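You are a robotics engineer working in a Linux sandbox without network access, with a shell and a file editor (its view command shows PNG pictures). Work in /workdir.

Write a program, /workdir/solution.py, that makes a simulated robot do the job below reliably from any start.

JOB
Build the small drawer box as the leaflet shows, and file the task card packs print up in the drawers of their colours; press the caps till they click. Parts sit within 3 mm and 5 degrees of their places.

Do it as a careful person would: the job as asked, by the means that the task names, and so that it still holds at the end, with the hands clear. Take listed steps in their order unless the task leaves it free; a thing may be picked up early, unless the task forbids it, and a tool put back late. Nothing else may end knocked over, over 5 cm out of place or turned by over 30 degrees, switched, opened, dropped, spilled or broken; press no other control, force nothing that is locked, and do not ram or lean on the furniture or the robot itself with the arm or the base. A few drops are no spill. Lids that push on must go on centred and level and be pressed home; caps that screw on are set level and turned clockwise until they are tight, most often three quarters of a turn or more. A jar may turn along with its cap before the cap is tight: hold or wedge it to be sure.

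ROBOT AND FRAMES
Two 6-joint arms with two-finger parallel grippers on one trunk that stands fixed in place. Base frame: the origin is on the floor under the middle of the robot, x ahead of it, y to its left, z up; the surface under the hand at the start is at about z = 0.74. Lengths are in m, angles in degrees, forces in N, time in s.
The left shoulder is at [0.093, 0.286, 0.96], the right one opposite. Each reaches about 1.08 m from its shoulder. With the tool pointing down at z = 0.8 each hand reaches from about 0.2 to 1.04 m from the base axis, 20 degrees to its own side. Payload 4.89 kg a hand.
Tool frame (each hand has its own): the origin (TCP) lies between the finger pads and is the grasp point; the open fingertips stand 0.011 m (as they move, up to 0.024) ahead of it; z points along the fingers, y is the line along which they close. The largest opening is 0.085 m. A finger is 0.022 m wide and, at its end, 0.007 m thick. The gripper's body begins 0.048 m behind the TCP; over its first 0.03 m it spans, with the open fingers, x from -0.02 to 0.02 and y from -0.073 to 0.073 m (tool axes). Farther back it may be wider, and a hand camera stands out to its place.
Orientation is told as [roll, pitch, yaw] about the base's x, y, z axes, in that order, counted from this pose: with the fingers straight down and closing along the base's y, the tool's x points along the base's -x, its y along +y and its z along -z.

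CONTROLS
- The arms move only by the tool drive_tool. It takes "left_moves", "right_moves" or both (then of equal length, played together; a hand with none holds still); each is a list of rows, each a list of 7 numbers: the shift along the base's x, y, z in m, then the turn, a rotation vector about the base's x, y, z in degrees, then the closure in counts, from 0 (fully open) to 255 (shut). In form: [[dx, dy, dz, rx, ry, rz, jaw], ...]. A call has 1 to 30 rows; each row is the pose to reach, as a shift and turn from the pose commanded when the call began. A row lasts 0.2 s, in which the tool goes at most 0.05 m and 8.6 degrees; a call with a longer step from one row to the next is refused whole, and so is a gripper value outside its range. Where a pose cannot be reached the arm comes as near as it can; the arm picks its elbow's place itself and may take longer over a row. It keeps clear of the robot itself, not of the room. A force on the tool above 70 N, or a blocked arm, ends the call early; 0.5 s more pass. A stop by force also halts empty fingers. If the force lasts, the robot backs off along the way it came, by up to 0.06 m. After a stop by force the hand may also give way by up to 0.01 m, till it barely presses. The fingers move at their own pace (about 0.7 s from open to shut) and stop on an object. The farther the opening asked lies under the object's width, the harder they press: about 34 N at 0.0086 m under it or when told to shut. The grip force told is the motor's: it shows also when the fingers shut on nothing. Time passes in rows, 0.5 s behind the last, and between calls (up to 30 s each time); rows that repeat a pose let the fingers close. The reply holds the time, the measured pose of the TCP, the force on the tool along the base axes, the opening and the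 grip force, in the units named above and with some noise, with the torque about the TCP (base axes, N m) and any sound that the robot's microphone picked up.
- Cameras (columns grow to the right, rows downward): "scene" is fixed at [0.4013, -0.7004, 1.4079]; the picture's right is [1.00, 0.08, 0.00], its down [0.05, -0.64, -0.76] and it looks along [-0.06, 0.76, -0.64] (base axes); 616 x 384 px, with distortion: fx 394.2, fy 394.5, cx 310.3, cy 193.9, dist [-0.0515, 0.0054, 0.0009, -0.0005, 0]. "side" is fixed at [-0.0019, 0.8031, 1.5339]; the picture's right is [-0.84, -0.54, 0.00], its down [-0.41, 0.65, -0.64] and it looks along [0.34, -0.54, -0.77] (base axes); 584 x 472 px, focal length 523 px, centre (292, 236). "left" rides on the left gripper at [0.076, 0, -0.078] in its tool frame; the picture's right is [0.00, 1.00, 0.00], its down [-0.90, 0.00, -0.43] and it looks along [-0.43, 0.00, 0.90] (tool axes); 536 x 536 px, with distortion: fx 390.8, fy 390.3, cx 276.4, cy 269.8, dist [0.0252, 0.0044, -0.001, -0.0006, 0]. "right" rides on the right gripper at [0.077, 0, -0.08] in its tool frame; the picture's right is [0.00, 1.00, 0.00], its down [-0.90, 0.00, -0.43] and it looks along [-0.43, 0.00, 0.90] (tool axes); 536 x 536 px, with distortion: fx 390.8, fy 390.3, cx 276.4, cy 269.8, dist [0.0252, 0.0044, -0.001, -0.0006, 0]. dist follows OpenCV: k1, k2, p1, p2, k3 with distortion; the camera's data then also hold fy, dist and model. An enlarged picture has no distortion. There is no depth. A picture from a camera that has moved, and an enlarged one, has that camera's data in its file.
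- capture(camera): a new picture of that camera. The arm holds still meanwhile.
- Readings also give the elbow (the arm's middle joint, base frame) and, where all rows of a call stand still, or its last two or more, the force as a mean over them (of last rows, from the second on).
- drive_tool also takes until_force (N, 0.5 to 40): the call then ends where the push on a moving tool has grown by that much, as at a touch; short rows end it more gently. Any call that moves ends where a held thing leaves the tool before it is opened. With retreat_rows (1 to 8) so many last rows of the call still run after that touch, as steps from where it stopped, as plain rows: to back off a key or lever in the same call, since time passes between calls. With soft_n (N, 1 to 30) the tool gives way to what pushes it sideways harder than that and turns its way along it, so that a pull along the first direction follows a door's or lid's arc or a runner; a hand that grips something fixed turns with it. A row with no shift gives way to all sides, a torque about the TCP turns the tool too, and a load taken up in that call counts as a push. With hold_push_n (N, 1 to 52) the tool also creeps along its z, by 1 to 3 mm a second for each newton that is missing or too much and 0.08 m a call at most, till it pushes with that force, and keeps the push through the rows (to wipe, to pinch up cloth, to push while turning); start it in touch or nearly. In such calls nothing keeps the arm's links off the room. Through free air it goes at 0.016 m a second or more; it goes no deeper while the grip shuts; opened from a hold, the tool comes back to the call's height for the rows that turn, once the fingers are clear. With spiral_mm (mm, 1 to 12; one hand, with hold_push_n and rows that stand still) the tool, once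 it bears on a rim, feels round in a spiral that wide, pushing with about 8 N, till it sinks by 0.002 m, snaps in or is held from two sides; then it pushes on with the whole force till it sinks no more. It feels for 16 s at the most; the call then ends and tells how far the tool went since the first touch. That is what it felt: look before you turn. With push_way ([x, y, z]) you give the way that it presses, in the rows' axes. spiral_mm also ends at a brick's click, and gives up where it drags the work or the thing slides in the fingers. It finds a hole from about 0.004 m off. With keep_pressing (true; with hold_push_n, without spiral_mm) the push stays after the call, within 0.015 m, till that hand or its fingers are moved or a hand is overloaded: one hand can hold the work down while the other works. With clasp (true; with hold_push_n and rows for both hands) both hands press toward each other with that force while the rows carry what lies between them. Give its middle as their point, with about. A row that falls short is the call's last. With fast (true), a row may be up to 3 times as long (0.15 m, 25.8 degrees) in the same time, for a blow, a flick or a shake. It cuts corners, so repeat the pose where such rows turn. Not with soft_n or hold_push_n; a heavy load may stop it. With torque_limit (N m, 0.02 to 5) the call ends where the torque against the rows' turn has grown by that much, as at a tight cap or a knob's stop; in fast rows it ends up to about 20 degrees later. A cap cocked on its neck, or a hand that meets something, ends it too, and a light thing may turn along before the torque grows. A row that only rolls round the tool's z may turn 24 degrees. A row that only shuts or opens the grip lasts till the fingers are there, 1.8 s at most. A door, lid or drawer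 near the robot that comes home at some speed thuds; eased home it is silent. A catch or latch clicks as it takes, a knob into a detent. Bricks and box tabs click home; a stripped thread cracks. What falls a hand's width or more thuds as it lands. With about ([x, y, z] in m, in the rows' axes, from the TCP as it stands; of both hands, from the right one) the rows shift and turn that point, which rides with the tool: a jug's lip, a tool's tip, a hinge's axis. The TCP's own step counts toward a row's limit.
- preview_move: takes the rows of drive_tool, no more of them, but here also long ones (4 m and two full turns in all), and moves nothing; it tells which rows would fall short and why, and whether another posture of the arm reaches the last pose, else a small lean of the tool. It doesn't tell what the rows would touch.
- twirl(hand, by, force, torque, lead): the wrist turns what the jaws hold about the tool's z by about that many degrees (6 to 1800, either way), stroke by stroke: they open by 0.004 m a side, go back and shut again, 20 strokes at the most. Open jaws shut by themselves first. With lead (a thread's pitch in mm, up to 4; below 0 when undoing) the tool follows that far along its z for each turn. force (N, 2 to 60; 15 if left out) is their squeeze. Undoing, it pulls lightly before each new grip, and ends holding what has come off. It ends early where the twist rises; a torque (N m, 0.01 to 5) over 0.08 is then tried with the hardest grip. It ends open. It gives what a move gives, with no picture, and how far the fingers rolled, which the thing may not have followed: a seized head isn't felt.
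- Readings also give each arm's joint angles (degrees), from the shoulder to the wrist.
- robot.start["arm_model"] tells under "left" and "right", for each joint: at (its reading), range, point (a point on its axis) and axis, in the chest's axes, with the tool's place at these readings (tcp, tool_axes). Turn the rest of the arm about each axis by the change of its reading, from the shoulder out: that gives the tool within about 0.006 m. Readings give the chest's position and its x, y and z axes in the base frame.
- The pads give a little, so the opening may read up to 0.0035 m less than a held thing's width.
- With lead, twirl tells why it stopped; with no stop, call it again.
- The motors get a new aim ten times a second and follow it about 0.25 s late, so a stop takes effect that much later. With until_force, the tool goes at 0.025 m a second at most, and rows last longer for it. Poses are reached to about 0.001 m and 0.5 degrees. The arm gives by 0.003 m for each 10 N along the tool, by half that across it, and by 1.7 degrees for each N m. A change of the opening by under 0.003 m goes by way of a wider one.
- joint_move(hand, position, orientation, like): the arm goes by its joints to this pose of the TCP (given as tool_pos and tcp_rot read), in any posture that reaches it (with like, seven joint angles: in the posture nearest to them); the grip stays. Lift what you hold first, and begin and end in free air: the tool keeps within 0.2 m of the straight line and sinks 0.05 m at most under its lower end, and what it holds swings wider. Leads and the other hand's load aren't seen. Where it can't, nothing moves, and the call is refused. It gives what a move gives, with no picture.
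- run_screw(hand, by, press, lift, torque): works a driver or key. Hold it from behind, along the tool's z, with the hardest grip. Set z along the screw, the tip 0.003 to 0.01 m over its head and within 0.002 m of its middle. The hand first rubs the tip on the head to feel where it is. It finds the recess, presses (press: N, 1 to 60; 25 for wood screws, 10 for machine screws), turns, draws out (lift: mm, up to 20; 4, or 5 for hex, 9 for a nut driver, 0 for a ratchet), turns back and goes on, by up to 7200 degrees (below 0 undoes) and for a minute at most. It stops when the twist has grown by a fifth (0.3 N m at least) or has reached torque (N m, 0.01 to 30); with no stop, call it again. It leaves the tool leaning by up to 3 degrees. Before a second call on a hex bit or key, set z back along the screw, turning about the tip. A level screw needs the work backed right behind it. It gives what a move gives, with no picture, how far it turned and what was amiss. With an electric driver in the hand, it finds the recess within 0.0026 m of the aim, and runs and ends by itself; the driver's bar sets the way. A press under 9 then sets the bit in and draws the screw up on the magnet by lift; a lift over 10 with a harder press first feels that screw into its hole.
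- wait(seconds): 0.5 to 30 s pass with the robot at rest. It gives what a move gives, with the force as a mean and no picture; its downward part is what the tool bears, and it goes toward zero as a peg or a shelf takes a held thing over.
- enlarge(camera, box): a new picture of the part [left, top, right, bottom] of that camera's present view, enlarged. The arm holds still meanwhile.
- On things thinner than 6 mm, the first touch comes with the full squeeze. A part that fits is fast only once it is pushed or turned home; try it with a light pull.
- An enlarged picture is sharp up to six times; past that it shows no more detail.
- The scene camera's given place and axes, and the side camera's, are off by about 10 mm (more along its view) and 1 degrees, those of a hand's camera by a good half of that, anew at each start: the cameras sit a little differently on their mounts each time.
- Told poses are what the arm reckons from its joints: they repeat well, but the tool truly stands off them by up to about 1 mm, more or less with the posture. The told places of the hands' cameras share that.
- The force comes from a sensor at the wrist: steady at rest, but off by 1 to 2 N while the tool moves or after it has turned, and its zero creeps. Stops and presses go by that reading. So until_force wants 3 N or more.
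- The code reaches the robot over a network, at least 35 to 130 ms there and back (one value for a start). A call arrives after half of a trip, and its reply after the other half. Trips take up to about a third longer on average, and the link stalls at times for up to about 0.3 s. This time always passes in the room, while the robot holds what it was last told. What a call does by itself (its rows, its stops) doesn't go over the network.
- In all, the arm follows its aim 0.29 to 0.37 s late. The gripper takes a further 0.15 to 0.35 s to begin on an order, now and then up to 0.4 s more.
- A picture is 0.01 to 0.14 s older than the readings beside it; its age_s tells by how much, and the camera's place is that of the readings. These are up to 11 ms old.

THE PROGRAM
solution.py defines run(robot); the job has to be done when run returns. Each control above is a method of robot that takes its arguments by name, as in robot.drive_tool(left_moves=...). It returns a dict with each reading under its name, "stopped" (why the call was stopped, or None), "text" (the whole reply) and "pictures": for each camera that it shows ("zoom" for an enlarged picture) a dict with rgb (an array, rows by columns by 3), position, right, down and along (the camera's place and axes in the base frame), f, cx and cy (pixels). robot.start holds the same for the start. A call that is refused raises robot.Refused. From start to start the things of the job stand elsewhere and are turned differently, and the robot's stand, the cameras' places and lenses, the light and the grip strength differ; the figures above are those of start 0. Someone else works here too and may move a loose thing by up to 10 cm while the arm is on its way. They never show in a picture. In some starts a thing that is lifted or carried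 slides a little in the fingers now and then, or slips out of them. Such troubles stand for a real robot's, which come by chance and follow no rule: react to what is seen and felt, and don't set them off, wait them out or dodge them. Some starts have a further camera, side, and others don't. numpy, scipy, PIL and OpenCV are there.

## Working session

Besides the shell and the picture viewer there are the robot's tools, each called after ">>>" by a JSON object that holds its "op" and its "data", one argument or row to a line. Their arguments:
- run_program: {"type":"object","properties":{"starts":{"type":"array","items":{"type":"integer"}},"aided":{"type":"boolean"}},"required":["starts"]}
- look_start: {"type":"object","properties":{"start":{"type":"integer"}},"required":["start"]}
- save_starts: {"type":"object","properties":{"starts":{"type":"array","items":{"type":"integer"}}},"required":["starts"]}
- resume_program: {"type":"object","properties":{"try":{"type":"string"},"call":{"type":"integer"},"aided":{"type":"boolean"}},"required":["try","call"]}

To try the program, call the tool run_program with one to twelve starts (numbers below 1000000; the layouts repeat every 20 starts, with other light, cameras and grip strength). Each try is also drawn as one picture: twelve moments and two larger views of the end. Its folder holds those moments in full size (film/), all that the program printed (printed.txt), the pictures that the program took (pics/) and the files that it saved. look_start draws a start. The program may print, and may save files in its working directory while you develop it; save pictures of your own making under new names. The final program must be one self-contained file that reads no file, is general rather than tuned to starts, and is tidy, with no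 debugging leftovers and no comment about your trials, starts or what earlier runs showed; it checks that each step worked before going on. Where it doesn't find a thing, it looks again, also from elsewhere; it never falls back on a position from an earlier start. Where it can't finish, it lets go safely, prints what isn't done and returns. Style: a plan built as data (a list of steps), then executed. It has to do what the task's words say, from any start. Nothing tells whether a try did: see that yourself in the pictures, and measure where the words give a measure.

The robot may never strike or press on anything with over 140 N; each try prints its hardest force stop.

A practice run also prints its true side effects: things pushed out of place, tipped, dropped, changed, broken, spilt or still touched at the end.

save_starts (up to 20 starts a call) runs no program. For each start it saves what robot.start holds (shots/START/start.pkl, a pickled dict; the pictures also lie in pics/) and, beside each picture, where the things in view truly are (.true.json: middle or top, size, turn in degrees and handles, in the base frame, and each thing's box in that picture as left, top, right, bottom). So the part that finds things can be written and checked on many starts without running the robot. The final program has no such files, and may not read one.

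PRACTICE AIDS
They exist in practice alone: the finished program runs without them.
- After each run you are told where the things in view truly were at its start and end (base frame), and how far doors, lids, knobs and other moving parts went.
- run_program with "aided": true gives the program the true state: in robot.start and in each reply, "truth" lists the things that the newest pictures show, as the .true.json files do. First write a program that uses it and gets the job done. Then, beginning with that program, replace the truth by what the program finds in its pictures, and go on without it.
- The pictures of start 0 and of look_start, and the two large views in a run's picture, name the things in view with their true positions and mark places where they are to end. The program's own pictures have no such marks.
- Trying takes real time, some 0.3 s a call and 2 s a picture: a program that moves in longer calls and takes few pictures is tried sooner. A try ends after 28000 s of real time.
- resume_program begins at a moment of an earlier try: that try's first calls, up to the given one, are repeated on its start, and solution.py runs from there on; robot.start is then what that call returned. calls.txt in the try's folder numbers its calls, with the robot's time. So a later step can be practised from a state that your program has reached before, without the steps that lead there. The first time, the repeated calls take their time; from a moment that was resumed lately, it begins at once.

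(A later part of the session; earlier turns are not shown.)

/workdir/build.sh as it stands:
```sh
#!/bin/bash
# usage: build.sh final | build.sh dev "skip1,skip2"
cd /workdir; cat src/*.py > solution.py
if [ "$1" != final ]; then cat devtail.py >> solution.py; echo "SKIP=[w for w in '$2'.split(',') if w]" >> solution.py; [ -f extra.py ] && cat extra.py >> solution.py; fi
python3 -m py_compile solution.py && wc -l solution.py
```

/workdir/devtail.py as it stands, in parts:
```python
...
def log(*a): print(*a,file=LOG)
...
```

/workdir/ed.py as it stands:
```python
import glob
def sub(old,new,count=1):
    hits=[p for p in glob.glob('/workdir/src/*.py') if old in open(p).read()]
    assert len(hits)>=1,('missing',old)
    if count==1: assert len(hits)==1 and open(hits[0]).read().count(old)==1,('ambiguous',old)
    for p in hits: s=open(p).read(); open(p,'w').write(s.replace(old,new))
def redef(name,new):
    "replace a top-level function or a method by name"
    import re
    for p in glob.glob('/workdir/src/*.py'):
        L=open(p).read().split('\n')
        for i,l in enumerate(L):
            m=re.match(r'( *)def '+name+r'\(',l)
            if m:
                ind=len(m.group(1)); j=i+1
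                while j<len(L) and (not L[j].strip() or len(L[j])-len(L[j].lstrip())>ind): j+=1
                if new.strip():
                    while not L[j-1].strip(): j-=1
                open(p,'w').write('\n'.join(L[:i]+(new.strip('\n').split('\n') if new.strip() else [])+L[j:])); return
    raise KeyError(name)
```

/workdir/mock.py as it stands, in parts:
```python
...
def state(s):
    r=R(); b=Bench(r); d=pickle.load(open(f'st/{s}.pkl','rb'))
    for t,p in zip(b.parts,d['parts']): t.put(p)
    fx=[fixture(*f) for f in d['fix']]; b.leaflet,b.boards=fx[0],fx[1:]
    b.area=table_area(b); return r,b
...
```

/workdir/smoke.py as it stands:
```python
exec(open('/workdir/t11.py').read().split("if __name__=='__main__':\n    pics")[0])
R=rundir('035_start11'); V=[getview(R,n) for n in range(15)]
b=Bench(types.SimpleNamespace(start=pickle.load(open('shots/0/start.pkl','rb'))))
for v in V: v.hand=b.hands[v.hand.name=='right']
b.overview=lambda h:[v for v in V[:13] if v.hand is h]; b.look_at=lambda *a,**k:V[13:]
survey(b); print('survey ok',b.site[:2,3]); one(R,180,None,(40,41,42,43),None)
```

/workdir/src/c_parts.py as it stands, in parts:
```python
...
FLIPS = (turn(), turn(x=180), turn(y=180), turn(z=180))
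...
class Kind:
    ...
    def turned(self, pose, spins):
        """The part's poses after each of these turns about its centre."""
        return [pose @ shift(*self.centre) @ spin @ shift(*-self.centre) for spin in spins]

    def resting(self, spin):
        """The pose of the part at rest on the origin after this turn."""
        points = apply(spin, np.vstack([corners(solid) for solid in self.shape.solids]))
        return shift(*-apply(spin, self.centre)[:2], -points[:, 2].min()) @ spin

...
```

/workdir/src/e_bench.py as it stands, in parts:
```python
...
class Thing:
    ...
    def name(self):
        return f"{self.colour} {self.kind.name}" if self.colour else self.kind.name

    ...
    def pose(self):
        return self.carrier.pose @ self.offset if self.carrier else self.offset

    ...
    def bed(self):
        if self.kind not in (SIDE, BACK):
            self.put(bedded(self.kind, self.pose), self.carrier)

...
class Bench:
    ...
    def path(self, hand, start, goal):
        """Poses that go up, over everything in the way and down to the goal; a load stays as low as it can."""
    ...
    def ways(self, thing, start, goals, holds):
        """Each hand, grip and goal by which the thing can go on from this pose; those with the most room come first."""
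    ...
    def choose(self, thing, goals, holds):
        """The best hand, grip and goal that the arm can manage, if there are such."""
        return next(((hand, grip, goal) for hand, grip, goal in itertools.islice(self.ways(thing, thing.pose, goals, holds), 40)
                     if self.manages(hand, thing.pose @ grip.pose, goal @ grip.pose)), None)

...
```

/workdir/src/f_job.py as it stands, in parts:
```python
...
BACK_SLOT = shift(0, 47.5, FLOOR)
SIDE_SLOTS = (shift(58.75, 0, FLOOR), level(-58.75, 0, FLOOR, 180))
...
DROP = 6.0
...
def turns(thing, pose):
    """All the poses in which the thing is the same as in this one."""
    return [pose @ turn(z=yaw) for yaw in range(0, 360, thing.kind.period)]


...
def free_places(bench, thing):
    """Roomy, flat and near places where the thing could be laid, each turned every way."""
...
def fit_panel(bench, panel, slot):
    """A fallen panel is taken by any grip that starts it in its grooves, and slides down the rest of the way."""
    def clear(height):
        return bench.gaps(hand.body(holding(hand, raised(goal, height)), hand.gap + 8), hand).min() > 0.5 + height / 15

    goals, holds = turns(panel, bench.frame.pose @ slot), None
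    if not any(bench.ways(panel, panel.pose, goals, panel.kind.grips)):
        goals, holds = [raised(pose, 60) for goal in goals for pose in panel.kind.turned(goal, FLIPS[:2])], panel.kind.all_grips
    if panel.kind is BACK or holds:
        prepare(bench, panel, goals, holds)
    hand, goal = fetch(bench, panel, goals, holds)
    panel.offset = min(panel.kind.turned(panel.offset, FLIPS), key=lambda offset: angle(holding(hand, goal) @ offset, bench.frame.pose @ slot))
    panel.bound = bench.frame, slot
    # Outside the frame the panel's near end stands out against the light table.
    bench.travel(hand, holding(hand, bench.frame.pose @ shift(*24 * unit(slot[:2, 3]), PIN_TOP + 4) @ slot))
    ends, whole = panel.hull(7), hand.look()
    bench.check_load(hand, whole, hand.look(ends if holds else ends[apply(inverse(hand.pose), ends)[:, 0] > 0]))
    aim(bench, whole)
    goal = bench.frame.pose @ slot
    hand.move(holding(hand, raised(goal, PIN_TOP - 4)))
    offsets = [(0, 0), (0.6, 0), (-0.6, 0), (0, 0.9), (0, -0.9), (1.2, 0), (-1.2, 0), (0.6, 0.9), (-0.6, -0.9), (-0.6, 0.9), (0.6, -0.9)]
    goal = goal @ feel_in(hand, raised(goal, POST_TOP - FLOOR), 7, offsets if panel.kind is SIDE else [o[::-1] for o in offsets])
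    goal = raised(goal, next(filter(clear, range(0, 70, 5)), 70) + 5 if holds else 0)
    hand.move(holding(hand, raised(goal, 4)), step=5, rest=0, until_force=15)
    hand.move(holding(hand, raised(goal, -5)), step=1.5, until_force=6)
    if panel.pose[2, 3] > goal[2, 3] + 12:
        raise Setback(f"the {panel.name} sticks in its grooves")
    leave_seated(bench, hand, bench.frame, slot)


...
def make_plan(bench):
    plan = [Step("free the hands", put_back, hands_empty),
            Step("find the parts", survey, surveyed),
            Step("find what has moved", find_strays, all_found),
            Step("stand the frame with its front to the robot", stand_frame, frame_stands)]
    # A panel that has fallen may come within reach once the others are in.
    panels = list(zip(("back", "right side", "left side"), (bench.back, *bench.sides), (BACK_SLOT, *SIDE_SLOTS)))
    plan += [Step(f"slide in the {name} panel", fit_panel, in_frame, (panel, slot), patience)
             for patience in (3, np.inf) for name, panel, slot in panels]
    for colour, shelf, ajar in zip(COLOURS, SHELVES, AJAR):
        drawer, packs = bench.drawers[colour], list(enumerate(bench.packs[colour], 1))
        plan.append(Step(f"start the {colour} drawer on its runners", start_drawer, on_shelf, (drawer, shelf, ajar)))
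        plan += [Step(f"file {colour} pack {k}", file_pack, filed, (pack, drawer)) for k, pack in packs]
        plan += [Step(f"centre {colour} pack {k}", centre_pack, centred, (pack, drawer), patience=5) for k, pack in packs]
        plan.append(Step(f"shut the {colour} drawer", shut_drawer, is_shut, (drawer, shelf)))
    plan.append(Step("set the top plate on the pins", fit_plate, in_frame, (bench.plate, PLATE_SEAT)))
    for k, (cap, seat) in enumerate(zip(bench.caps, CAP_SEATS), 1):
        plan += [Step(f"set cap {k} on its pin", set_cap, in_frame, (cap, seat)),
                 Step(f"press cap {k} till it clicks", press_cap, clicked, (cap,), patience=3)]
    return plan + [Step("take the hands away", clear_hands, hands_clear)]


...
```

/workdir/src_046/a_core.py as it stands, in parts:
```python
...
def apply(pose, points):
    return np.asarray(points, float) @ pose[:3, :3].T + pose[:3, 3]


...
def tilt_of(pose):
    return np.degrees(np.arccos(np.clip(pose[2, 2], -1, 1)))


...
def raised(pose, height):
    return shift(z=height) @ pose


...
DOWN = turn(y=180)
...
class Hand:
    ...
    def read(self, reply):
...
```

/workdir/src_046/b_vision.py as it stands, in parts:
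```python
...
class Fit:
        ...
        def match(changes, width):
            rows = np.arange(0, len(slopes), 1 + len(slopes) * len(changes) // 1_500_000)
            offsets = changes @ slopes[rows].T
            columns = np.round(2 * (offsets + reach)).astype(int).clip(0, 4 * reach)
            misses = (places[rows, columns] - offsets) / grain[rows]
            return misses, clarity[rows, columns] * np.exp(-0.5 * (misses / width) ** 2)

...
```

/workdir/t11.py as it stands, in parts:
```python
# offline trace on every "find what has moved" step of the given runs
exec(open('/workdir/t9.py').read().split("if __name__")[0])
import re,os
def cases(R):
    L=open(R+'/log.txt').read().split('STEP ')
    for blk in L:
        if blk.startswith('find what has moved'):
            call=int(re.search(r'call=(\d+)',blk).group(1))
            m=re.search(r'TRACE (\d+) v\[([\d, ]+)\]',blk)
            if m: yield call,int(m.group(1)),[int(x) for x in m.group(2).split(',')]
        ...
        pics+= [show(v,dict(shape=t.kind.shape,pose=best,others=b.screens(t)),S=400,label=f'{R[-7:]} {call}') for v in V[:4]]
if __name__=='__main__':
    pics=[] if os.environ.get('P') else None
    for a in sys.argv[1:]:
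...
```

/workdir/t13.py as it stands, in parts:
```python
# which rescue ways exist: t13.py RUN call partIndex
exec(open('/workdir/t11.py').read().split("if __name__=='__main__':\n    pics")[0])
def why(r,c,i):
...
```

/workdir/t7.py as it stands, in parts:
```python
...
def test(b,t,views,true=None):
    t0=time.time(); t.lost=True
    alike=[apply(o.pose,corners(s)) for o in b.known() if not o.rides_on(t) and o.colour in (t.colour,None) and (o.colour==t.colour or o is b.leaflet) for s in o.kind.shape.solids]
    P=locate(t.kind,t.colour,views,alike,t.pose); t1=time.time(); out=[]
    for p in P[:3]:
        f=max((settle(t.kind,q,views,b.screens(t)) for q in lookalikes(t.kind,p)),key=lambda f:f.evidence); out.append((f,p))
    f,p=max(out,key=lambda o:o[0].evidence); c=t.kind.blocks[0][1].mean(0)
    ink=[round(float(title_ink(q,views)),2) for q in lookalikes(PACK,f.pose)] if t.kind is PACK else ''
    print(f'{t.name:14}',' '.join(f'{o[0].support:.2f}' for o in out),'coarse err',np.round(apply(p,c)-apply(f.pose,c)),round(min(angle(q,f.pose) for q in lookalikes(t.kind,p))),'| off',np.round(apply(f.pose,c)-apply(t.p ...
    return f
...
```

```bash
cd /workdir && cat > /tmp/e.py <<'EOF'
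import sys; sys.path.insert(0,'/workdir')
from ed import *
sub("    if not any(bench.ways(panel, panel.pose, goals, panel.kind.grips)):","    if not bench.choose(panel, goals, panel.kind.grips):")
EOF
python3 /tmp/e.py; ./build.sh final; cat > t14.py <<'EOF'
exec(open('/workdir/t11.py').read().split("if __name__=='__main__':\n    pics")[0])
import re
for R in sorted(glob.glob('/workdir/runs/046_*')):
    L=open(R+'/log.txt').read().split('\n'); seen=[]; drop=False
    for l in L:
        if 'DROP' in l: drop=True
        m=re.match(r'STEP slide in the (back|right side|left side) panel .*call=(\d+)',l)
        if m and drop:
            try: b=state(R,int(m[2]))
            except FileNotFoundError: continue
            i=['back','right side','left side'].index(m[1]); t=b.parts[2+i]; slot=(BACK_SLOT,*SIDE_SLOTS)[i]
            if tilt_of(t.pose)<5: continue
            drop=False; t.bed(); t0=time.time()
            goals=[raised(p,60) for g in turns(t,b.frame.pose@slot) for p in t.kind.turned(g,FLIPS[:2])]
            W=list(itertools.islice(b.ways(t,t.pose,goals,t.kind.all_grips),10)); t1=time.time()
            print(R[-3:],m[2],m[1],np.round(apply(t.pose,t.kind.middle)),f'tilt {tilt_of(t.pose):.0f} xz {t.pose[2,0]:.1f}',[(h.name[0],round(g.width),round(tilt_of(t.pose@g.pose@DOWN)),round(tilt_of(o@g.pose@DOWN))) for h,g,o in W[:4]],len(W),f'{t1-t0:.1f}s',end=' ')
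            if not W and i:
                P=[p@t.kind.resting(s) for p in free_places(b,t) for s in t.kind.rests[0]]; H=[p for p in P if any(b.ways(t,p,goals,t.kind.all_grips))]
                print('handy',len(H),'/',len(P),'aside',len(list(itertools.islice(b.ways(t,t.pose,[raised(p,DROP) for p in H],t.kind.all_grips),10))),f'{time.time()-t1:.0f}s',end='')
            print()
EOF
python3 t14.py
```

```text
2148 solution.py
500 163 back [428. -70. 801.] tilt 30 xz 0.0 [('r', 4, 30, 0), ('r', 4, 30, 0), ('l', 4, 30, 0), ('r', 4, 30, 0)] 10 3.4s 
500 289 left side [467.  66. 803.] tilt 14 xz -0.2 [('l', 7, 33, 30), ('l', 77, 16, 30), ('r', 77, 16, 30), ('l', 77, 16, 30)] 10 2.1s 
501 131 right side [ 408. -307.  770.] tilt 90 xz 1.0 [('r', 77, 30, 60), ('r', 77, 30, 60), ('r', 77, 30, 60), ('r', 77, 30, 60)] 8 0.7s 
501 223 left side [374.  50. 756.] tilt 92 xz -1.0 [] 0 0.1s handy 26 / 48 aside 10 23s
502 137 back [463. -81. 830.] tilt 48 xz -0.7 [('r', 4, 22, 30), ('r', 4, 35, 15), ('r', 4, 22, 30), ('r', 4, 22, 30)] 10 1.2s 
502 436 back [477. -81. 829.] tilt 41 xz -0.6 [('r', 4, 41, 0), ('r', 4, 41, 0), ('r', 4, 41, 0), ('r', 4, 27, 15)] 10 1.1s 
503 158 right side [ 636. -121.  769.] tilt 86 xz 0.9 [('r', 77, 44, 45), ('r', 77, 44, 45), ('r', 77, 58, 30), ('r', 77, 58, 30)] 10 0.8s 
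503 260 left side [589.  14. 771.] tilt 90 xz 1.0 [('l', 77, 45, 45), ('l', 77, 45, 45), ('l', 77, 30, 60), ('l', 77, 30, 60)] 8 1.2s 
505 169 right side [ 596. -204.  759.] tilt 79 xz 1.0 [] 0 0.6s handy 40 / 48 aside 10 14s
505 272 left side [517. 135. 817.] tilt 8 xz -0.1 [('l', 7, 8, 0), ('l', 7, 17, 15), ('l', 7, 17, 15), ('r', 7, 8, 0)] 10 1.3s 
511 156 right side [ 435. -270.  769.] tilt 92 xz 1.0 [('r', 77, 34, 60), ('r', 77, 34, 60), ('r', 77, 34, 60), ('r', 77, 34, 60)] 8 1.1s 
511 267 left side [455. 100. 803.] tilt 10 xz 0.2 [('l', 7, 10, 0), ('r', 7, 10, 0), ('l', 7, 10, 0), ('r', 7, 10, 0)] 10 1.7s 
513 189 right side [ 481. -114.  770.] tilt 86 xz 1.0 [('r', 77, 38, 60), ('r', 77, 38, 60), ('r', 77, 38, 60), ('r', 77, 38, 60)] 8 1.2s 
513 289 left side [490. 271. 779.] tilt 61 xz -0.9 [('l', 7, 61, 0), ('l', 77, 31, 30), ('l', 77, 31, 30), ('l', 77, 31, 30)] 10 0.5s 
514 190 back [ 540. -198.  799.] tilt 34 xz 0.0 [('r', 4, 44, 30), ('r', 4, 44, 30)] 2 1.0s 
514 274 right side [ 639. -415.  757.] tilt 91 xz 1.0 [('r', 77, 46, 45), ('r', 77, 46, 45), ('r', 77, 61, 30), ('r', 77, 31, 60)] 10 0.7s 
514 452 back [ 512. -202.  799.] tilt 34 xz 0.0 [('r', 4, 37, 15), ('r', 4, 37, 15), ('r', 4, 34, 0), ('r', 4, 34, 0)] 10 0.7s 
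516 112 back [570.   3. 806.] tilt 14 xz -0.1 [('r', 4, 18, 15), ('l', 4, 18, 15), ('l', 4, 18, 15), ('r', 4, 18, 15)] 10 1.4s 
516 172 right side [464.  25. 777.] tilt 90 xz -0.5 [('l', 7, 64, 30), ('l', 7, 64, 30), ('l', 7, 51, 45), ('r', 7, 51, 45)] 10 0.7s 
516 257 left side [575. -15. 750.] tilt 90 xz 1.0 [] 0 0.8s handy 26 / 48 aside 0 13s
519 173 right side [ 405. -255.  762.] tilt 90 xz -1.0 [] 0 0.2s handy 22 / 48 aside 0 12s
519 260 left side [506.  98. 772.] tilt 114 xz -0.9 [('l', 77, 36, 30), ('l', 77, 36, 30), ('l', 77, 36, 30), ('l', 77, 36, 30)] 10 0.4s 
```

```bash
cd /workdir && python3 smoke.py 2>&1 | tail -3; python3 mock.py 5 2>&1 | tail -3; cat > extra.py <<'EOF'
SEED=2; KROWS={'side panel':(7,20),'back panel':(7,22)}
SCEN=[(['green','yellow','pink','blue','plate','cap'],{'side panel':1,'back panel':1}),(['green','yellow','pink','blue','plate','cap'],{'side panel':1}),(['green','yellow','pink','blue','plate','cap'],{'side panel':1})]
EOF
cat harness.py >> extra.py; ./build.sh dev ""
```

```text
survey ok [454.03  24.94]
035_start11 180 side panel True 4s err [   1. -180.   -0.] tilt 18 0.47/1787 c15 e12 | 0.87/1785 c1 e1
5 1 ['pink pack'] [517.58  95.66] rows 3893 cpu 27
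2294 solution.py
```

>>> {"op": "run_program", "data": {
  "starts": [500,501,503,505,506,508,509,510,512,517],
  "aided": true
}}

```text
start 500: the program ran to its end; ended at 1064 s after 568 calls; force stops 0; side effects: none; picture: runs/047_start500/film.png
truly, at the start (base frame, m): drawer box frame middle [0.466, 0.11, 0.818], turned -79.0 degrees; side panel middle [0.485, -0.024, 0.81], turned -90.0 degrees; side panel middle [0.485, -0.104, 0.81], turned -90.0 degrees; back panel middle [0.485, -0.062, 0.81], turned -90.0 degrees; green card drawer middle [0.459, 0.341, 0.76], turned -52.0 degrees; green task card pack middle [0.36, -0.317, 0.752], turned -93.0 degrees; green task card pack middle [0.317, -0.106, 0.755], turned -67.0 degrees; yellow card drawer middle [0.26, 0.545, 0.76], turned 12.0 degrees; yellow task card pack middle [0.275, -0.031, 0.755], turned -92.0 degrees; yellow task card pack middle [0.37, -0.259, 0.755], turned -88.0 degrees; pink card drawer middle [0.416, 0.48, 0.76], turned -90.0 degrees; pink task card pack middle [0.248, -0.242, 0.755], turned -159.0 degrees; pink task card pack middle [0.295, 0.045, 0.752], turned 127.0 degrees; blue card drawer middle [0.289, 0.359, 0.76], turned 86.0 degrees; blue task card pack middle [0.243, 0.19, 0.749], turned 143.0 degrees; blue task card pack middle [0.37, -0.183, 0.755], turned -88.0 degrees
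truly, at the end (base frame, m): drawer box frame middle [0.42, 0.15, 0.818], turned -90.0 degrees; side panel middle [0.42, 0.096, 0.816], turned 90.0 degrees; side panel middle [0.42, 0.204, 0.816], turned -90.0 degrees; back panel middle [0.467, 0.15, 0.816], turned 0.0 degrees; green card drawer middle [0.459, 0.341, 0.76], turned -52.0 degrees; green task card pack middle [0.36, -0.317, 0.752], turned -93.0 degrees; green task card pack middle [0.317, -0.106, 0.755], turned -67.0 degrees; yellow card drawer middle [0.26, 0.545, 0.76], turned 12.0 degrees; yellow task card pack middle [0.275, -0.031, 0.755], turned -92.0 degrees; yellow task card pack middle [0.37, -0.259, 0.755], turned -88.0 degrees; pink card drawer middle [0.417, 0.48, 0.76], turned -90.0 degrees; pink task card pack middle [0.248, -0.242, 0.755], turned -159.0 degrees; pink task card pack middle [0.295, 0.043, 0.752], turned 125.0 degrees; blue card drawer middle [0.289, 0.359, 0.76], turned 86.0 degrees; blue task card pack middle [0.605, 0.521, 0.749], turned 99.0 degrees; blue task card pack middle [0.37, -0.183, 0.755], turned -88.0 degrees
While trying to slide in the right side panel: dropped by the harness.
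While trying to slide in the left side panel: dropped by the harness.
While trying to slide in the left side panel: the side panel is out of reach.
While trying to slide in the left side panel: the frame is not where it was.
While trying to slide in the left side panel: something slipped out of the right hand.
While trying to slide in the left side panel: the frame is not where it was.
While trying to stand the frame with its front to the robot: the frame is not where it was seen.
The box is built and the packs are filed.

start 501: the program ran to its end; ended at 1398 s after 753 calls; force stops 0; side effects: none; picture: runs/047_start501/film.png
truly, at the start (base frame, m): drawer box frame middle [0.417, -0.002, 0.818], turned -32.0 degrees; side panel middle [0.485, -0.174, 0.81], turned -90.0 degrees; side panel middle [0.485, -0.254, 0.81], turned -90.0 degrees; back panel middle [0.485, -0.212, 0.81], turned -90.0 degrees; green card drawer middle [0.416, 0.18, 0.76], turned -90.0 degrees; green task card pack middle [0.275, -0.333, 0.755], turned -92.0 degrees; green task card pack middle [0.28, -0.551, 0.749], turned 73.0 degrees; yellow card drawer middle [0.265, 0.37, 0.76], turned 123.0 degrees; yellow task card pack middle [0.261, 0.033, 0.749], turned -21.0 degrees; yellow task card pack middle [0.228, -0.23, 0.755], turned -87.0 degrees; pink card drawer middle [0.419, 0.399, 0.76], turned -96.0 degrees; pink task card pack middle [0.388, -0.31, 0.755], turned 81.0 degrees; pink task card pack middle [0.355, -0.129, 0.753], turned 100.0 degrees; blue card drawer middle [0.291, 0.18, 0.76], turned -90.0 degrees; blue task card pack middle [0.378, -0.485, 0.752], turned 136.0 degrees; blue task card pack middle [0.242, -0.076, 0.749],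 turned -142.0 degrees
truly, at the end (base frame, m): drawer box frame middle [0.472, -0.01, 0.818], turned -88.0 degrees; side panel middle [0.47, 0.045, 0.816], turned -89.0 degrees; side panel middle [0.473, -0.064, 0.816], turned 92.0 degrees; back panel middle [0.52, -0.008, 0.816], turned 2.0 degrees; green card drawer middle [0.416, 0.18, 0.76], turned -90.0 degrees; green task card pack middle [0.275, -0.334, 0.755], turned -92.0 degrees; green task card pack middle [0.28, -0.551, 0.749], turned 73.0 degrees; yellow card drawer middle [0.265, 0.37, 0.76], turned 123.0 degrees; yellow task card pack middle [0.261, 0.033, 0.749], turned -21.0 degrees; yellow task card pack middle [0.228, -0.231, 0.755], turned -87.0 degrees; pink card drawer middle [0.419, 0.399, 0.76], turned -96.0 degrees; pink task card pack middle [0.388, -0.311, 0.755], turned 81.0 degrees; pink task card pack middle [0.355, -0.129, 0.753], turned 100.0 degrees; blue card drawer middle [0.291, 0.18, 0.76], turned -90.0 degrees; blue task card pack middle [0.378, -0.486, 0.752], turned 135.0 degrees; blue task card pack middle [0.242, -0.076, 0.749], turned -142.0 degrees
While trying to stand the frame with its front to the robot: the frame does not sit in the fingers as it should.
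While trying to slide in the back panel: dropped by the harness.
While trying to slide in the right side panel: dropped by the harness.
While trying to slide in the right side panel: the side panel is out of reach.
While trying to slide in the right side panel: the side panel is out of reach.
While trying to slide in the left side panel: the side panel is not where it was seen.
While trying to slide in the left side panel: dropped by the harness.
While trying to slide in the left side panel: the side panel sticks in its grooves.
While trying to slide in the right side panel: the side panel is not where it was seen.
While trying to slide in the right side panel: the frame is not where it was.
While trying to slide in the right side panel: the frame is not where it was.
While trying to slide in the left side panel: the side panel sticks in its grooves.
While trying to slide in the left side panel: the side panel sticks in its grooves.
The box is built and the packs are filed.

start 503: the program ran to its end; ended at 429 s after 248 calls; force stops 0; side effects: none; picture: runs/047_start503/film.png
truly, at the start (base frame, m): drawer box frame middle [0.508, 0.185, 0.818], turned -108.0 degrees; side panel middle [0.585, 0.026, 0.81], turned -90.0 degrees; side panel middle [0.585, -0.054, 0.81], turned -90.0 degrees; back panel middle [0.585, -0.012, 0.81], turned -90.0 degrees; green card drawer middle [0.684, 0.568, 0.757], turned 84.0 degrees; green task card pack middle [0.35, -0.135, 0.755], turned 102.0 degrees; green task card pack middle [0.375, 0.133, 0.749], turned 91.0 degrees; yellow card drawer middle [0.373, 0.578, 0.76], turned 143.0 degrees; yellow task card pack middle [0.32, 0.041, 0.754], turned 69.0 degrees; yellow task card pack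 middle [0.422, -0.298, 0.749], turned 106.0 degrees; pink card drawer middle [0.533, 0.577, 0.76], turned 52.0 degrees; pink task card pack middle [0.32, -0.21, 0.754], turned -1.0 degrees; pink task card pack middle [0.481, -0.083, 0.755], turned -11.0 degrees; blue card drawer middle [0.441, 0.359, 0.76], turned 21.0 degrees; blue task card pack middle [0.367, 0.207, 0.749], turned 59.0 degrees; blue task card pack middle [0.469, -0.209, 0.755], turned 61.0 degrees
truly, at the end (base frame, m): drawer box frame middle [0.607, 0.195, 0.818], turned -90.0 degrees; side panel middle [0.607, 0.25, 0.816], turned -90.0 degrees; side panel middle [0.607, 0.141, 0.816], turned 90.0 degrees; back panel middle [0.654, 0.195, 0.816], turned 180.0 degrees; green card drawer middle [0.684, 0.568, 0.757], turned 84.0 degrees; green task card pack middle [0.35, -0.135, 0.755], turned 102.0 degrees; green task card pack middle [0.375, 0.133, 0.749], turned 91.0 degrees; yellow card drawer middle [0.373, 0.578, 0.76], turned 143.0 degrees; yellow task card pack middle [0.32, 0.041, 0.754], turned 69.0 degrees; yellow task card pack middle [0.422, -0.298, 0.749], turned 106.0 degrees; pink card drawer middle [0.533, 0.577, 0.76], turned 52.0 degrees; pink task card pack middle [0.32, -0.21, 0.754], turned -1.0 degrees; pink task card pack middle [0.481, -0.083, 0.755], turned -11.0 degrees; blue card drawer middle [0.441, 0.359, 0.76], turned 21.0 degrees; blue task card pack middle [0.367, 0.207, 0.749], turned 59.0 degrees; blue task card pack middle [0.469, -0.209, 0.755], turned 61.0 degrees
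While trying to slide in the right side panel: dropped by the harness.
While trying to slide in the left side panel: dropped by the harness.
The box is built and the packs are filed.

start 505: the program ran to its end; ended at 984 s after 540 calls; force stops 0; side effects: none; picture: runs/047_start505/film.png
truly, at the start (base frame, m): drawer box frame middle [0.438, 0.086, 0.818], turned -53.0 degrees; side panel middle [0.527, -0.071, 0.81], turned -86.0 degrees; side panel middle [0.533, -0.151, 0.81], turned -86.0 degrees; back panel middle [0.53, -0.109, 0.81], turned -86.0 degrees; green card drawer middle [0.466, 0.28, 0.76], turned -90.0 degrees; green task card pack middle [0.436, -0.18, 0.755], turned -148.0 degrees; green task card pack middle [0.287, 0.046, 0.749], turned -129.0 degrees; yellow card drawer middle [0.32, 0.425, 0.76], turned -173.0 degrees; yellow task card pack middle [0.348, -0.079, 0.755], turned 41.0 degrees; yellow task card pack middle [0.45, -0.309, 0.755], turned -170.0 degrees; pink card drawer middle [0.466, 0.43, 0.76], turned -90.0 degrees; pink task card pack middle [0.363, -0.27, 0.755], turned 110.0 degrees; pink task card pack middle [0.595, 0.052, 0.749], turned 3.0 degrees; blue card drawer middle [0.341, 0.28, 0.76], turned -90.0 degrees; blue task card pack middle [0.258, -0.216, 0.752], turned 11.0 degrees; blue task card pack middle [0.372, -0.389, 0.752], turned 63.0 degrees
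truly, at the end (base frame, m): drawer box frame middle [0.515, 0.096, 0.818], turned -90.0 degrees; side panel middle [0.515, 0.042, 0.816], turned 90.0 degrees; side panel middle [0.518, 0.126, 0.815], turned -91.0 degrees; back panel middle [0.563, 0.096, 0.816], turned 0.0 degrees; green card drawer middle [0.466, 0.28, 0.76], turned -90.0 degrees; green task card pack middle [0.436, -0.18, 0.755], turned -148.0 degrees; green task card pack middle [0.287, 0.046, 0.749], turned -129.0 degrees; yellow card drawer middle [0.32, 0.425, 0.76], turned -173.0 degrees; yellow task card pack middle [0.347, -0.081, 0.755], turned 44.0 degrees; yellow task card pack middle [0.45, -0.309, 0.755], turned -170.0 degrees; pink card drawer middle [0.466, 0.43, 0.76], turned -90.0 degrees; pink task card pack middle [0.363, -0.27, 0.755], turned 110.0 degrees; pink task card pack middle [0.7, 0.386, 0.749], turned 93.0 degrees; blue card drawer middle [0.341, 0.28, 0.76], turned -90.0 degrees; blue task card pack middle [0.258, -0.216, 0.752], turned 11.0 degrees; blue task card pack middle [0.372, -0.389, 0.752], turned 63.0 degrees
While trying to slide in the right side panel: dropped by the harness.
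While trying to slide in the left side panel: dropped by the harness.
While trying to slide in the left side panel: the side panel is not to be seen in its place.
While trying to find what has moved: the side panel is not to be seen.
While trying to slide in the left side panel: the side panel is not where it was seen.
While trying to find what has moved: the side panel is not to be seen.
While trying to find what has moved: the side panel is not to be seen.
The box is built and the packs are filed.

start 506: the program ran to its end; ended at 670 s after 370 calls; force stops 0; side effects: none; picture: runs/047_start506/film.png
truly, at the start (base frame, m): drawer box frame middle [0.484, 0.114, 0.818], turned 106.0 degrees; side panel middle [0.535, -0.024, 0.81], turned -90.0 degrees; side panel middle [0.535, -0.104, 0.81], turned -90.0 degrees; back panel middle [0.535, -0.062, 0.81], turned -90.0 degrees; green card drawer middle [0.604, 0.462, 0.759], turned -77.0 degrees; green task card pack middle [0.291, -0.199, 0.755], turned -49.0 degrees; green task card pack middle [0.443, -0.135, 0.755], turned 90.0 degrees; yellow card drawer middle [0.339, 0.562, 0.76], turned -92.0 degrees; yellow task card pack middle [0.339, -0.103, 0.755], turned -172.0 degrees; yellow task card pack middle [0.426, -0.35, 0.749], turned -178.0 degrees; pink card drawer middle [0.466, 0.48, 0.76], turned -90.0 degrees; pink task card pack middle [0.311, -0.296, 0.755], turned 27.0 degrees; pink task card pack middle [0.311, 0.105, 0.749], turned -36.0 degrees; blue card drawer middle [0.321, 0.409, 0.76], turned -67.0 degrees; blue task card pack middle [0.276, -0.103, 0.755], turned 7.0 degrees; blue task card pack middle [0.431, -0.217, 0.755], turned 161.0 degrees
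truly, at the end (base frame, m): drawer box frame middle [0.505, 0.123, 0.818], turned -90.0 degrees; side panel middle [0.505, 0.178, 0.816], turned -90.0 degrees; side panel middle [0.505, 0.068, 0.816], turned 90.0 degrees; back panel middle [0.553, 0.124, 0.816], turned 0.0 degrees; green card drawer middle [0.604, 0.462, 0.759], turned -77.0 degrees; green task card pack middle [0.291, -0.199, 0.755], turned -49.0 degrees; green task card pack middle [0.443, -0.135, 0.755], turned 90.0 degrees; yellow card drawer middle [0.339, 0.562, 0.76], turned -92.0 degrees; yellow task card pack middle [0.339, -0.103, 0.755], turned -172.0 degrees; yellow task card pack middle [0.426, -0.35, 0.749], turned -178.0 degrees; pink card drawer middle [0.467, 0.48, 0.76], turned -90.0 degrees; pink task card pack middle [0.311, -0.296, 0.755], turned 26.0 degrees; pink task card pack middle [0.439, 0.329, 0.755], turned 99.0 degrees; blue card drawer middle [0.321, 0.409, 0.76], turned -67.0 degrees; blue task card pack middle [0.276, -0.103, 0.755], turned 7.0 degrees; blue task card pack middle [0.431, -0.217, 0.755], turned 161.0 degrees
While trying to stand the frame with its front to the robot: the pink pack is not where it was seen.
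While trying to slide in the right side panel: dropped by the harness.
While trying to slide in the left side panel: dropped by the harness.
While trying to slide in the left side panel: the side panel is not where it was seen.
The box is built and the packs are filed.

start 508: the program ran to its end; ended at 713 s after 385 calls; force stops 0; side effects: none; picture: runs/047_start508/film.png
truly, at the start (base frame, m): drawer box frame middle [0.631, 0.156, 0.818], turned 84.0 degrees; side panel middle [0.635, 0.026, 0.81], turned -90.0 degrees; side panel middle [0.635, -0.054, 0.81], turned -90.0 degrees; back panel middle [0.635, -0.012, 0.81], turned -90.0 degrees; green card drawer middle [0.566, 0.38, 0.76], turned -90.0 degrees; green task card pack middle [0.379, -0.063, 0.755], turned -84.0 degrees; green task card pack middle [0.463, 0.145, 0.749], turned 32.0 degrees; yellow card drawer middle [0.433, 0.579, 0.76], turned -113.0 degrees; yellow task card pack middle [0.483, -0.215, 0.755], turned 92.0 degrees; yellow task card pack middle [0.531, -0.054, 0.755], turned 100.0 degrees; pink card drawer middle [0.566, 0.53, 0.76], turned -90.0 degrees; pink task card pack middle [0.423, -0.341, 0.749], turned 87.0 degrees; pink task card pack middle [0.675, -0.106, 0.755], turned -107.0 degrees; blue card drawer middle [0.393, 0.426, 0.76], turned -101.0 degrees; blue task card pack middle [0.547, -0.319, 0.749], turned -81.0 degrees; blue task card pack middle [0.52, -0.133, 0.755], turned -88.0 degrees
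truly, at the end (base frame, m): drawer box frame middle [0.61, 0.166, 0.818], turned -91.0 degrees; side panel middle [0.612, 0.22, 0.816], turned -91.0 degrees; side panel middle [0.609, 0.112, 0.816], turned 89.0 degrees; back panel middle [0.658, 0.166, 0.816], turned 179.0 degrees; green card drawer middle [0.566, 0.38, 0.76], turned -90.0 degrees; green task card pack middle [0.379, -0.063, 0.755], turned -84.0 degrees; green task card pack middle [0.476, 0.016, 0.755], turned 79.0 degrees; yellow card drawer middle [0.433, 0.579, 0.76], turned -113.0 degrees; yellow task card pack middle [0.483, -0.215, 0.755], turned 92.0 degrees; yellow task card pack middle [0.531, -0.054, 0.755], turned 100.0 degrees; pink card drawer middle [0.566, 0.53, 0.76], turned -90.0 degrees; pink task card pack middle [0.423, -0.341, 0.749], turned 87.0 degrees; pink task card pack middle [0.675, -0.106, 0.755], turned -107.0 degrees; blue card drawer middle [0.393, 0.426, 0.76], turned -101.0 degrees; blue task card pack middle [0.547, -0.319, 0.749], turned -81.0 degrees; blue task card pack middle [0.52, -0.133, 0.755], turned -88.0 degrees
While trying to slide in the right side panel: dropped by the harness.
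While trying to slide in the right side panel: the side panel is not where it was seen.
While trying to slide in the right side panel: the side panel is not where it was seen.
While trying to slide in the left side panel: dropped by the harness.
While trying to slide in the right side panel: the right hand finds no way.
While trying to slide in the right side panel: the side panel is not where it was seen.
The box is built and the packs are filed.

start 509: the program ran to its end; ended at 891 s after 492 calls; force stops 0; side effects: none; picture: runs/047_start509/film.png
truly, at the start (base frame, m): drawer box frame middle [0.575, 0.025, 0.818], turned 3.0 degrees; side panel middle [0.585, -0.124, 0.81], turned -90.0 degrees; side panel middle [0.585, -0.204, 0.81], turned -90.0 degrees; back panel middle [0.585, -0.162, 0.81], turned -90.0 degrees; green card drawer middle [0.573, 0.176, 0.76], turned 154.0 degrees; green task card pack middle [0.388, -0.058, 0.752], turned 11.0 degrees; green task card pack middle [0.47, -0.22, 0.755], turned -133.0 degrees; yellow card drawer middle [0.391, 0.38, 0.76], turned -90.0 degrees; yellow task card pack middle [0.322, -0.142, 0.755], turned -74.0 degrees; yellow task card pack middle [0.434, -0.427, 0.752], turned 115.0 degrees; pink card drawer middle [0.516, 0.38, 0.76], turned -90.0 degrees; pink task card pack middle [0.348, -0.314, 0.755], turned -116.0 degrees; pink task card pack middle [0.47, -0.131, 0.755], turned -88.0 degrees; blue card drawer middle [0.359, 0.175, 0.76], turned -173.0 degrees; blue task card pack middle [0.45, -0.333, 0.755], turned 84.0 degrees; blue task card pack middle [0.753, -0.232, 0.749], turned -150.0 degrees
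truly, at the end (base frame, m): drawer box frame middle [0.496, 0.027, 0.818], turned -89.0 degrees; side panel middle [0.499, 0.012, 0.778], turned 174.0 degrees; side panel middle [0.495, 0.082, 0.817], turned -89.0 degrees; back panel middle [0.544, 0.028, 0.816], turned 1.0 degrees; green card drawer middle [0.573, 0.176, 0.76], turned 154.0 degrees; green task card pack middle [0.365, -0.222, 0.755], turned -80.0 degrees; green task card pack middle [0.47, -0.22, 0.755], turned -133.0 degrees; yellow card drawer middle [0.391, 0.38, 0.76], turned -90.0 degrees; yellow task card pack middle [0.322, -0.142, 0.755], turned -74.0 degrees; yellow task card pack middle [0.434, -0.427, 0.752], turned 115.0 degrees; pink card drawer middle [0.516, 0.38, 0.76], turned -90.0 degrees; pink task card pack middle [0.47, -0.131, 0.755], turned -88.0 degrees; blue card drawer middle [0.359, 0.175, 0.76], turned -173.0 degrees; blue task card pack middle [0.45, -0.333, 0.755], turned 84.0 degrees; blue task card pack middle [0.753, -0.232, 0.749], turned -150.0 degrees; box top middle [0.588, -0.313, 0.76], turned -90.0 degrees
While trying to slide in the right side panel: dropped by the harness.
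While trying to slide in the right side panel: the side panel is out of reach.
While trying to slide in the right side panel: the side panel is out of reach.
While trying to slide in the left side panel: dropped by the harness.
While trying to slide in the right side panel: the side panel is out of reach.
While trying to find what has moved: the side panel is not to be seen.
While trying to find what has moved: the side panel is not to be seen.
The box is built and the packs are filed.

start 510: the program ran to its end; ended at 616 s after 323 calls; force stops 0; side effects: none; picture: runs/047_start510/film.png
truly, at the start (base frame, m): drawer box frame middle [0.52, 0.072, 0.818], turned -81.0 degrees; side panel middle [0.585, -0.074, 0.81], turned -90.0 degrees; side panel middle [0.585, -0.154, 0.81], turned -90.0 degrees; back panel middle [0.585, -0.112, 0.81], turned -90.0 degrees; green card drawer middle [0.516, 0.28, 0.76], turned -90.0 degrees; green task card pack middle [0.356, -0.172, 0.755], turned -118.0 degrees; green task card pack middle [0.326, -0.057, 0.755], turned 111.0 degrees; yellow card drawer middle [0.342, 0.482, 0.76], turned -114.0 degrees; yellow task card pack middle [0.516, -0.23, 0.755], turned 167.0 degrees; yellow task card pack middle [0.47, -0.309, 0.755], turned -88.0 degrees; pink card drawer middle [0.535, 0.491, 0.76], turned -175.0 degrees; pink task card pack middle [0.382, -0.25, 0.755], turned 74.0 degrees; pink task card pack middle [0.47, -0.081, 0.755], turned -88.0 degrees; blue card drawer middle [0.367, 0.267, 0.76], turned -15.0 degrees; blue task card pack middle [0.355, 0.046, 0.749], turned -26.0 degrees; blue task card pack middle [0.435, -0.405, 0.749], turned -57.0 degrees
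truly, at the end (base frame, m): drawer box frame middle [0.578, 0.091, 0.818], turned -91.0 degrees; side panel middle [0.578, 0.146, 0.816], turned -90.0 degrees; side panel middle [0.578, 0.037, 0.816], turned 89.0 degrees; back panel middle [0.626, 0.091, 0.816], turned -1.0 degrees; green card drawer middle [0.516, 0.28, 0.76], turned -90.0 degrees; green task card pack middle [0.356, -0.172, 0.755], turned -118.0 degrees; green task card pack middle [0.326, -0.057, 0.755], turned 111.0 degrees; yellow card drawer middle [0.342, 0.482, 0.76], turned -114.0 degrees; yellow task card pack middle [0.516, -0.23, 0.755], turned 168.0 degrees; yellow task card pack middle [0.47, -0.309, 0.755], turned -88.0 degrees; pink card drawer middle [0.535, 0.491, 0.76], turned -175.0 degrees; pink task card pack middle [0.382, -0.25, 0.755], turned 74.0 degrees; pink task card pack middle [0.47, -0.081, 0.755], turned -88.0 degrees; blue card drawer middle [0.367, 0.267, 0.76], turned -15.0 degrees; blue task card pack middle [0.355, 0.046, 0.749], turned -26.0 degrees; blue task card pack middle [0.435, -0.405, 0.749], turned -57.0 degrees
While trying to slide in the back panel: dropped by the harness.
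While trying to slide in the right side panel: dropped by the harness.
While trying to slide in the left side panel: dropped by the harness.
The box is built and the packs are filed.

start 512: the program ran to its end; ended at 560 s after 333 calls; force stops 0; side effects: none; picture: runs/047_start512/film.png
truly, at the start (base frame, m): drawer box frame middle [0.471, 0.067, 0.818], turned -176.0 degrees; side panel middle [0.485, -0.124, 0.81], turned -90.0 degrees; side panel middle [0.485, -0.204, 0.81], turned -90.0 degrees; back panel middle [0.485, -0.162, 0.81], turned -90.0 degrees; green card drawer middle [0.273, 0.082, 0.754], turned -12.0 degrees; green task card pack middle [0.247, -0.473, 0.749], turned 69.0 degrees; green task card pack middle [0.324, -0.192, 0.755], turned -28.0 degrees; yellow card drawer middle [0.265, 0.431, 0.76], turned -72.0 degrees; yellow task card pack middle [0.337, -0.278, 0.755], turned -94.0 degrees; yellow task card pack middle [0.364, -0.464, 0.749], turned -78.0 degrees; pink card drawer middle [0.449, 0.392, 0.76], turned -94.0 degrees; pink task card pack middle [0.299, -0.378, 0.755], turned 102.0 degrees; pink task card pack middle [0.339, -0.067, 0.752], turned 98.0 degrees; blue card drawer middle [0.291, 0.23, 0.76], turned -90.0 degrees; blue task card pack middle [0.239, -0.288, 0.755], turned -94.0 degrees; blue task card pack middle [0.25, -0.037, 0.749], turned 0.0 degrees
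truly, at the end (base frame, m): drawer box frame middle [0.468, 0.026, 0.818], turned -90.0 degrees; side panel middle [0.467, 0.08, 0.816], turned -90.0 degrees; side panel middle [0.468, -0.028, 0.816], turned 90.0 degrees; back panel middle [0.516, 0.027, 0.816], turned 0.0 degrees; green card drawer middle [0.476, 0.231, 0.763], turned 77.0 degrees; green task card pack middle [0.247, -0.473, 0.749], turned 69.0 degrees; green task card pack middle [0.324, -0.192, 0.755], turned -28.0 degrees; yellow card drawer middle [0.265, 0.431, 0.76], turned -72.0 degrees; yellow task card pack middle [0.337, -0.278, 0.755], turned -94.0 degrees; yellow task card pack middle [0.364, -0.464, 0.749], turned -78.0 degrees; pink card drawer middle [0.449, 0.392, 0.76], turned -94.0 degrees; pink task card pack middle [0.299, -0.378, 0.755], turned 102.0 degrees; pink task card pack middle [0.339, -0.067, 0.752], turned 98.0 degrees; blue card drawer middle [0.291, 0.23, 0.76], turned -90.0 degrees; blue task card pack middle [0.239, -0.288, 0.755], turned -94.0 degrees; blue task card pack middle [0.25, -0.037, 0.749], turned 0.0 degrees
While trying to stand the frame with its front to the robot: something slipped out of the left hand.
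While trying to slide in the right side panel: dropped by the harness.
While trying to slide in the right side panel: something slipped out of the right hand.
While trying to slide in the left side panel: dropped by the harness.
The box is built and the packs are filed.

start 517: the program ran to its end; ended at 1927 s after 938 calls; force stops 0; side effects: none; picture: runs/047_start517/film.png
truly, at the start (base frame, m): drawer box frame middle [0.514, 0.051, 0.818], turned -87.0 degrees; side panel middle [0.535, -0.074, 0.81], turned -90.0 degrees; side panel middle [0.535, -0.154, 0.81], turned -90.0 degrees; back panel middle [0.535, -0.112, 0.81], turned -90.0 degrees; green card drawer middle [0.482, 0.277, 0.76], turned -89.0 degrees; green task card pack middle [0.286, -0.25, 0.755], turned 174.0 degrees; green task card pack middle [0.42, -0.157, 0.755], turned -88.0 degrees; yellow card drawer middle [0.319, 0.371, 0.76], turned 9.0 degrees; yellow task card pack middle [0.3, 0.013, 0.749], turned -61.0 degrees; yellow task card pack middle [0.42, -0.309, 0.755], turned -88.0 degrees; pink card drawer middle [0.479, 0.427, 0.76], turned -89.0 degrees; pink task card pack middle [0.409, -0.419, 0.749], turned 29.0 degrees; pink task card pack middle [0.278, -0.159, 0.755], turned 114.0 degrees; blue card drawer middle [0.346, 0.204, 0.76], turned 113.0 degrees; blue task card pack middle [0.318, -0.354, 0.754], turned 28.0 degrees; blue task card pack middle [0.377, -0.245, 0.755], turned -106.0 degrees
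truly, at the end (base frame, m): drawer box frame middle [0.513, 0.071, 0.818], turned -89.0 degrees; side panel middle [0.689, -0.338, 0.752], turned -16.0 degrees; side panel middle [0.423, -0.009, 0.755], turned -179.0 degrees; back panel middle [0.56, 0.071, 0.816], turned 1.0 degrees; green card drawer middle [0.482, 0.277, 0.76], turned -89.0 degrees; green task card pack middle [0.286, -0.25, 0.755], turned 174.0 degrees; green task card pack middle [0.416, -0.158, 0.755], turned -86.0 degrees; yellow card drawer middle [0.319, 0.371, 0.76], turned 9.0 degrees; yellow task card pack middle [0.357, -0.075, 0.755], turned -34.0 degrees; yellow task card pack middle [0.42, -0.309, 0.755], turned -88.0 degrees; pink card drawer middle [0.479, 0.427, 0.76], turned -89.0 degrees; pink task card pack middle [0.409, -0.419, 0.749], turned 29.0 degrees; pink task card pack middle [0.278, -0.159, 0.755], turned 114.0 degrees; blue card drawer middle [0.346, 0.204, 0.76], turned 113.0 degrees; blue task card pack middle [0.318, -0.354, 0.754], turned 28.0 degrees; blue task card pack middle [0.377, -0.245, 0.755], turned -106.0 degrees
While trying to slide in the right side panel: dropped by the harness.
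While trying to slide in the right side panel: the side panel is out of reach.
While trying to slide in the right side panel: the frame is not where it was.
While trying to slide in the left side panel: dropped by the harness.
While trying to slide in the left side panel: the frame is not where it was.
While trying to slide in the left side panel: the frame is not where it was.
While trying to slide in the right side panel: the frame is not where it was.
While trying to slide in the right side panel: the frame is not where it was.
While trying to slide in the right side panel: the frame is not where it was.
While trying to slide in the right side panel: the frame is not where it was.
While trying to slide in the left side panel: the frame is not where it was.
While trying to slide in the left side panel: the frame is not where it was.
While trying to slide in the left side panel: the frame is not where it was.
While trying to slide in the left side panel: the frame is not where it was.
Not done: slide in the right side panel; slide in the left side panel.
```

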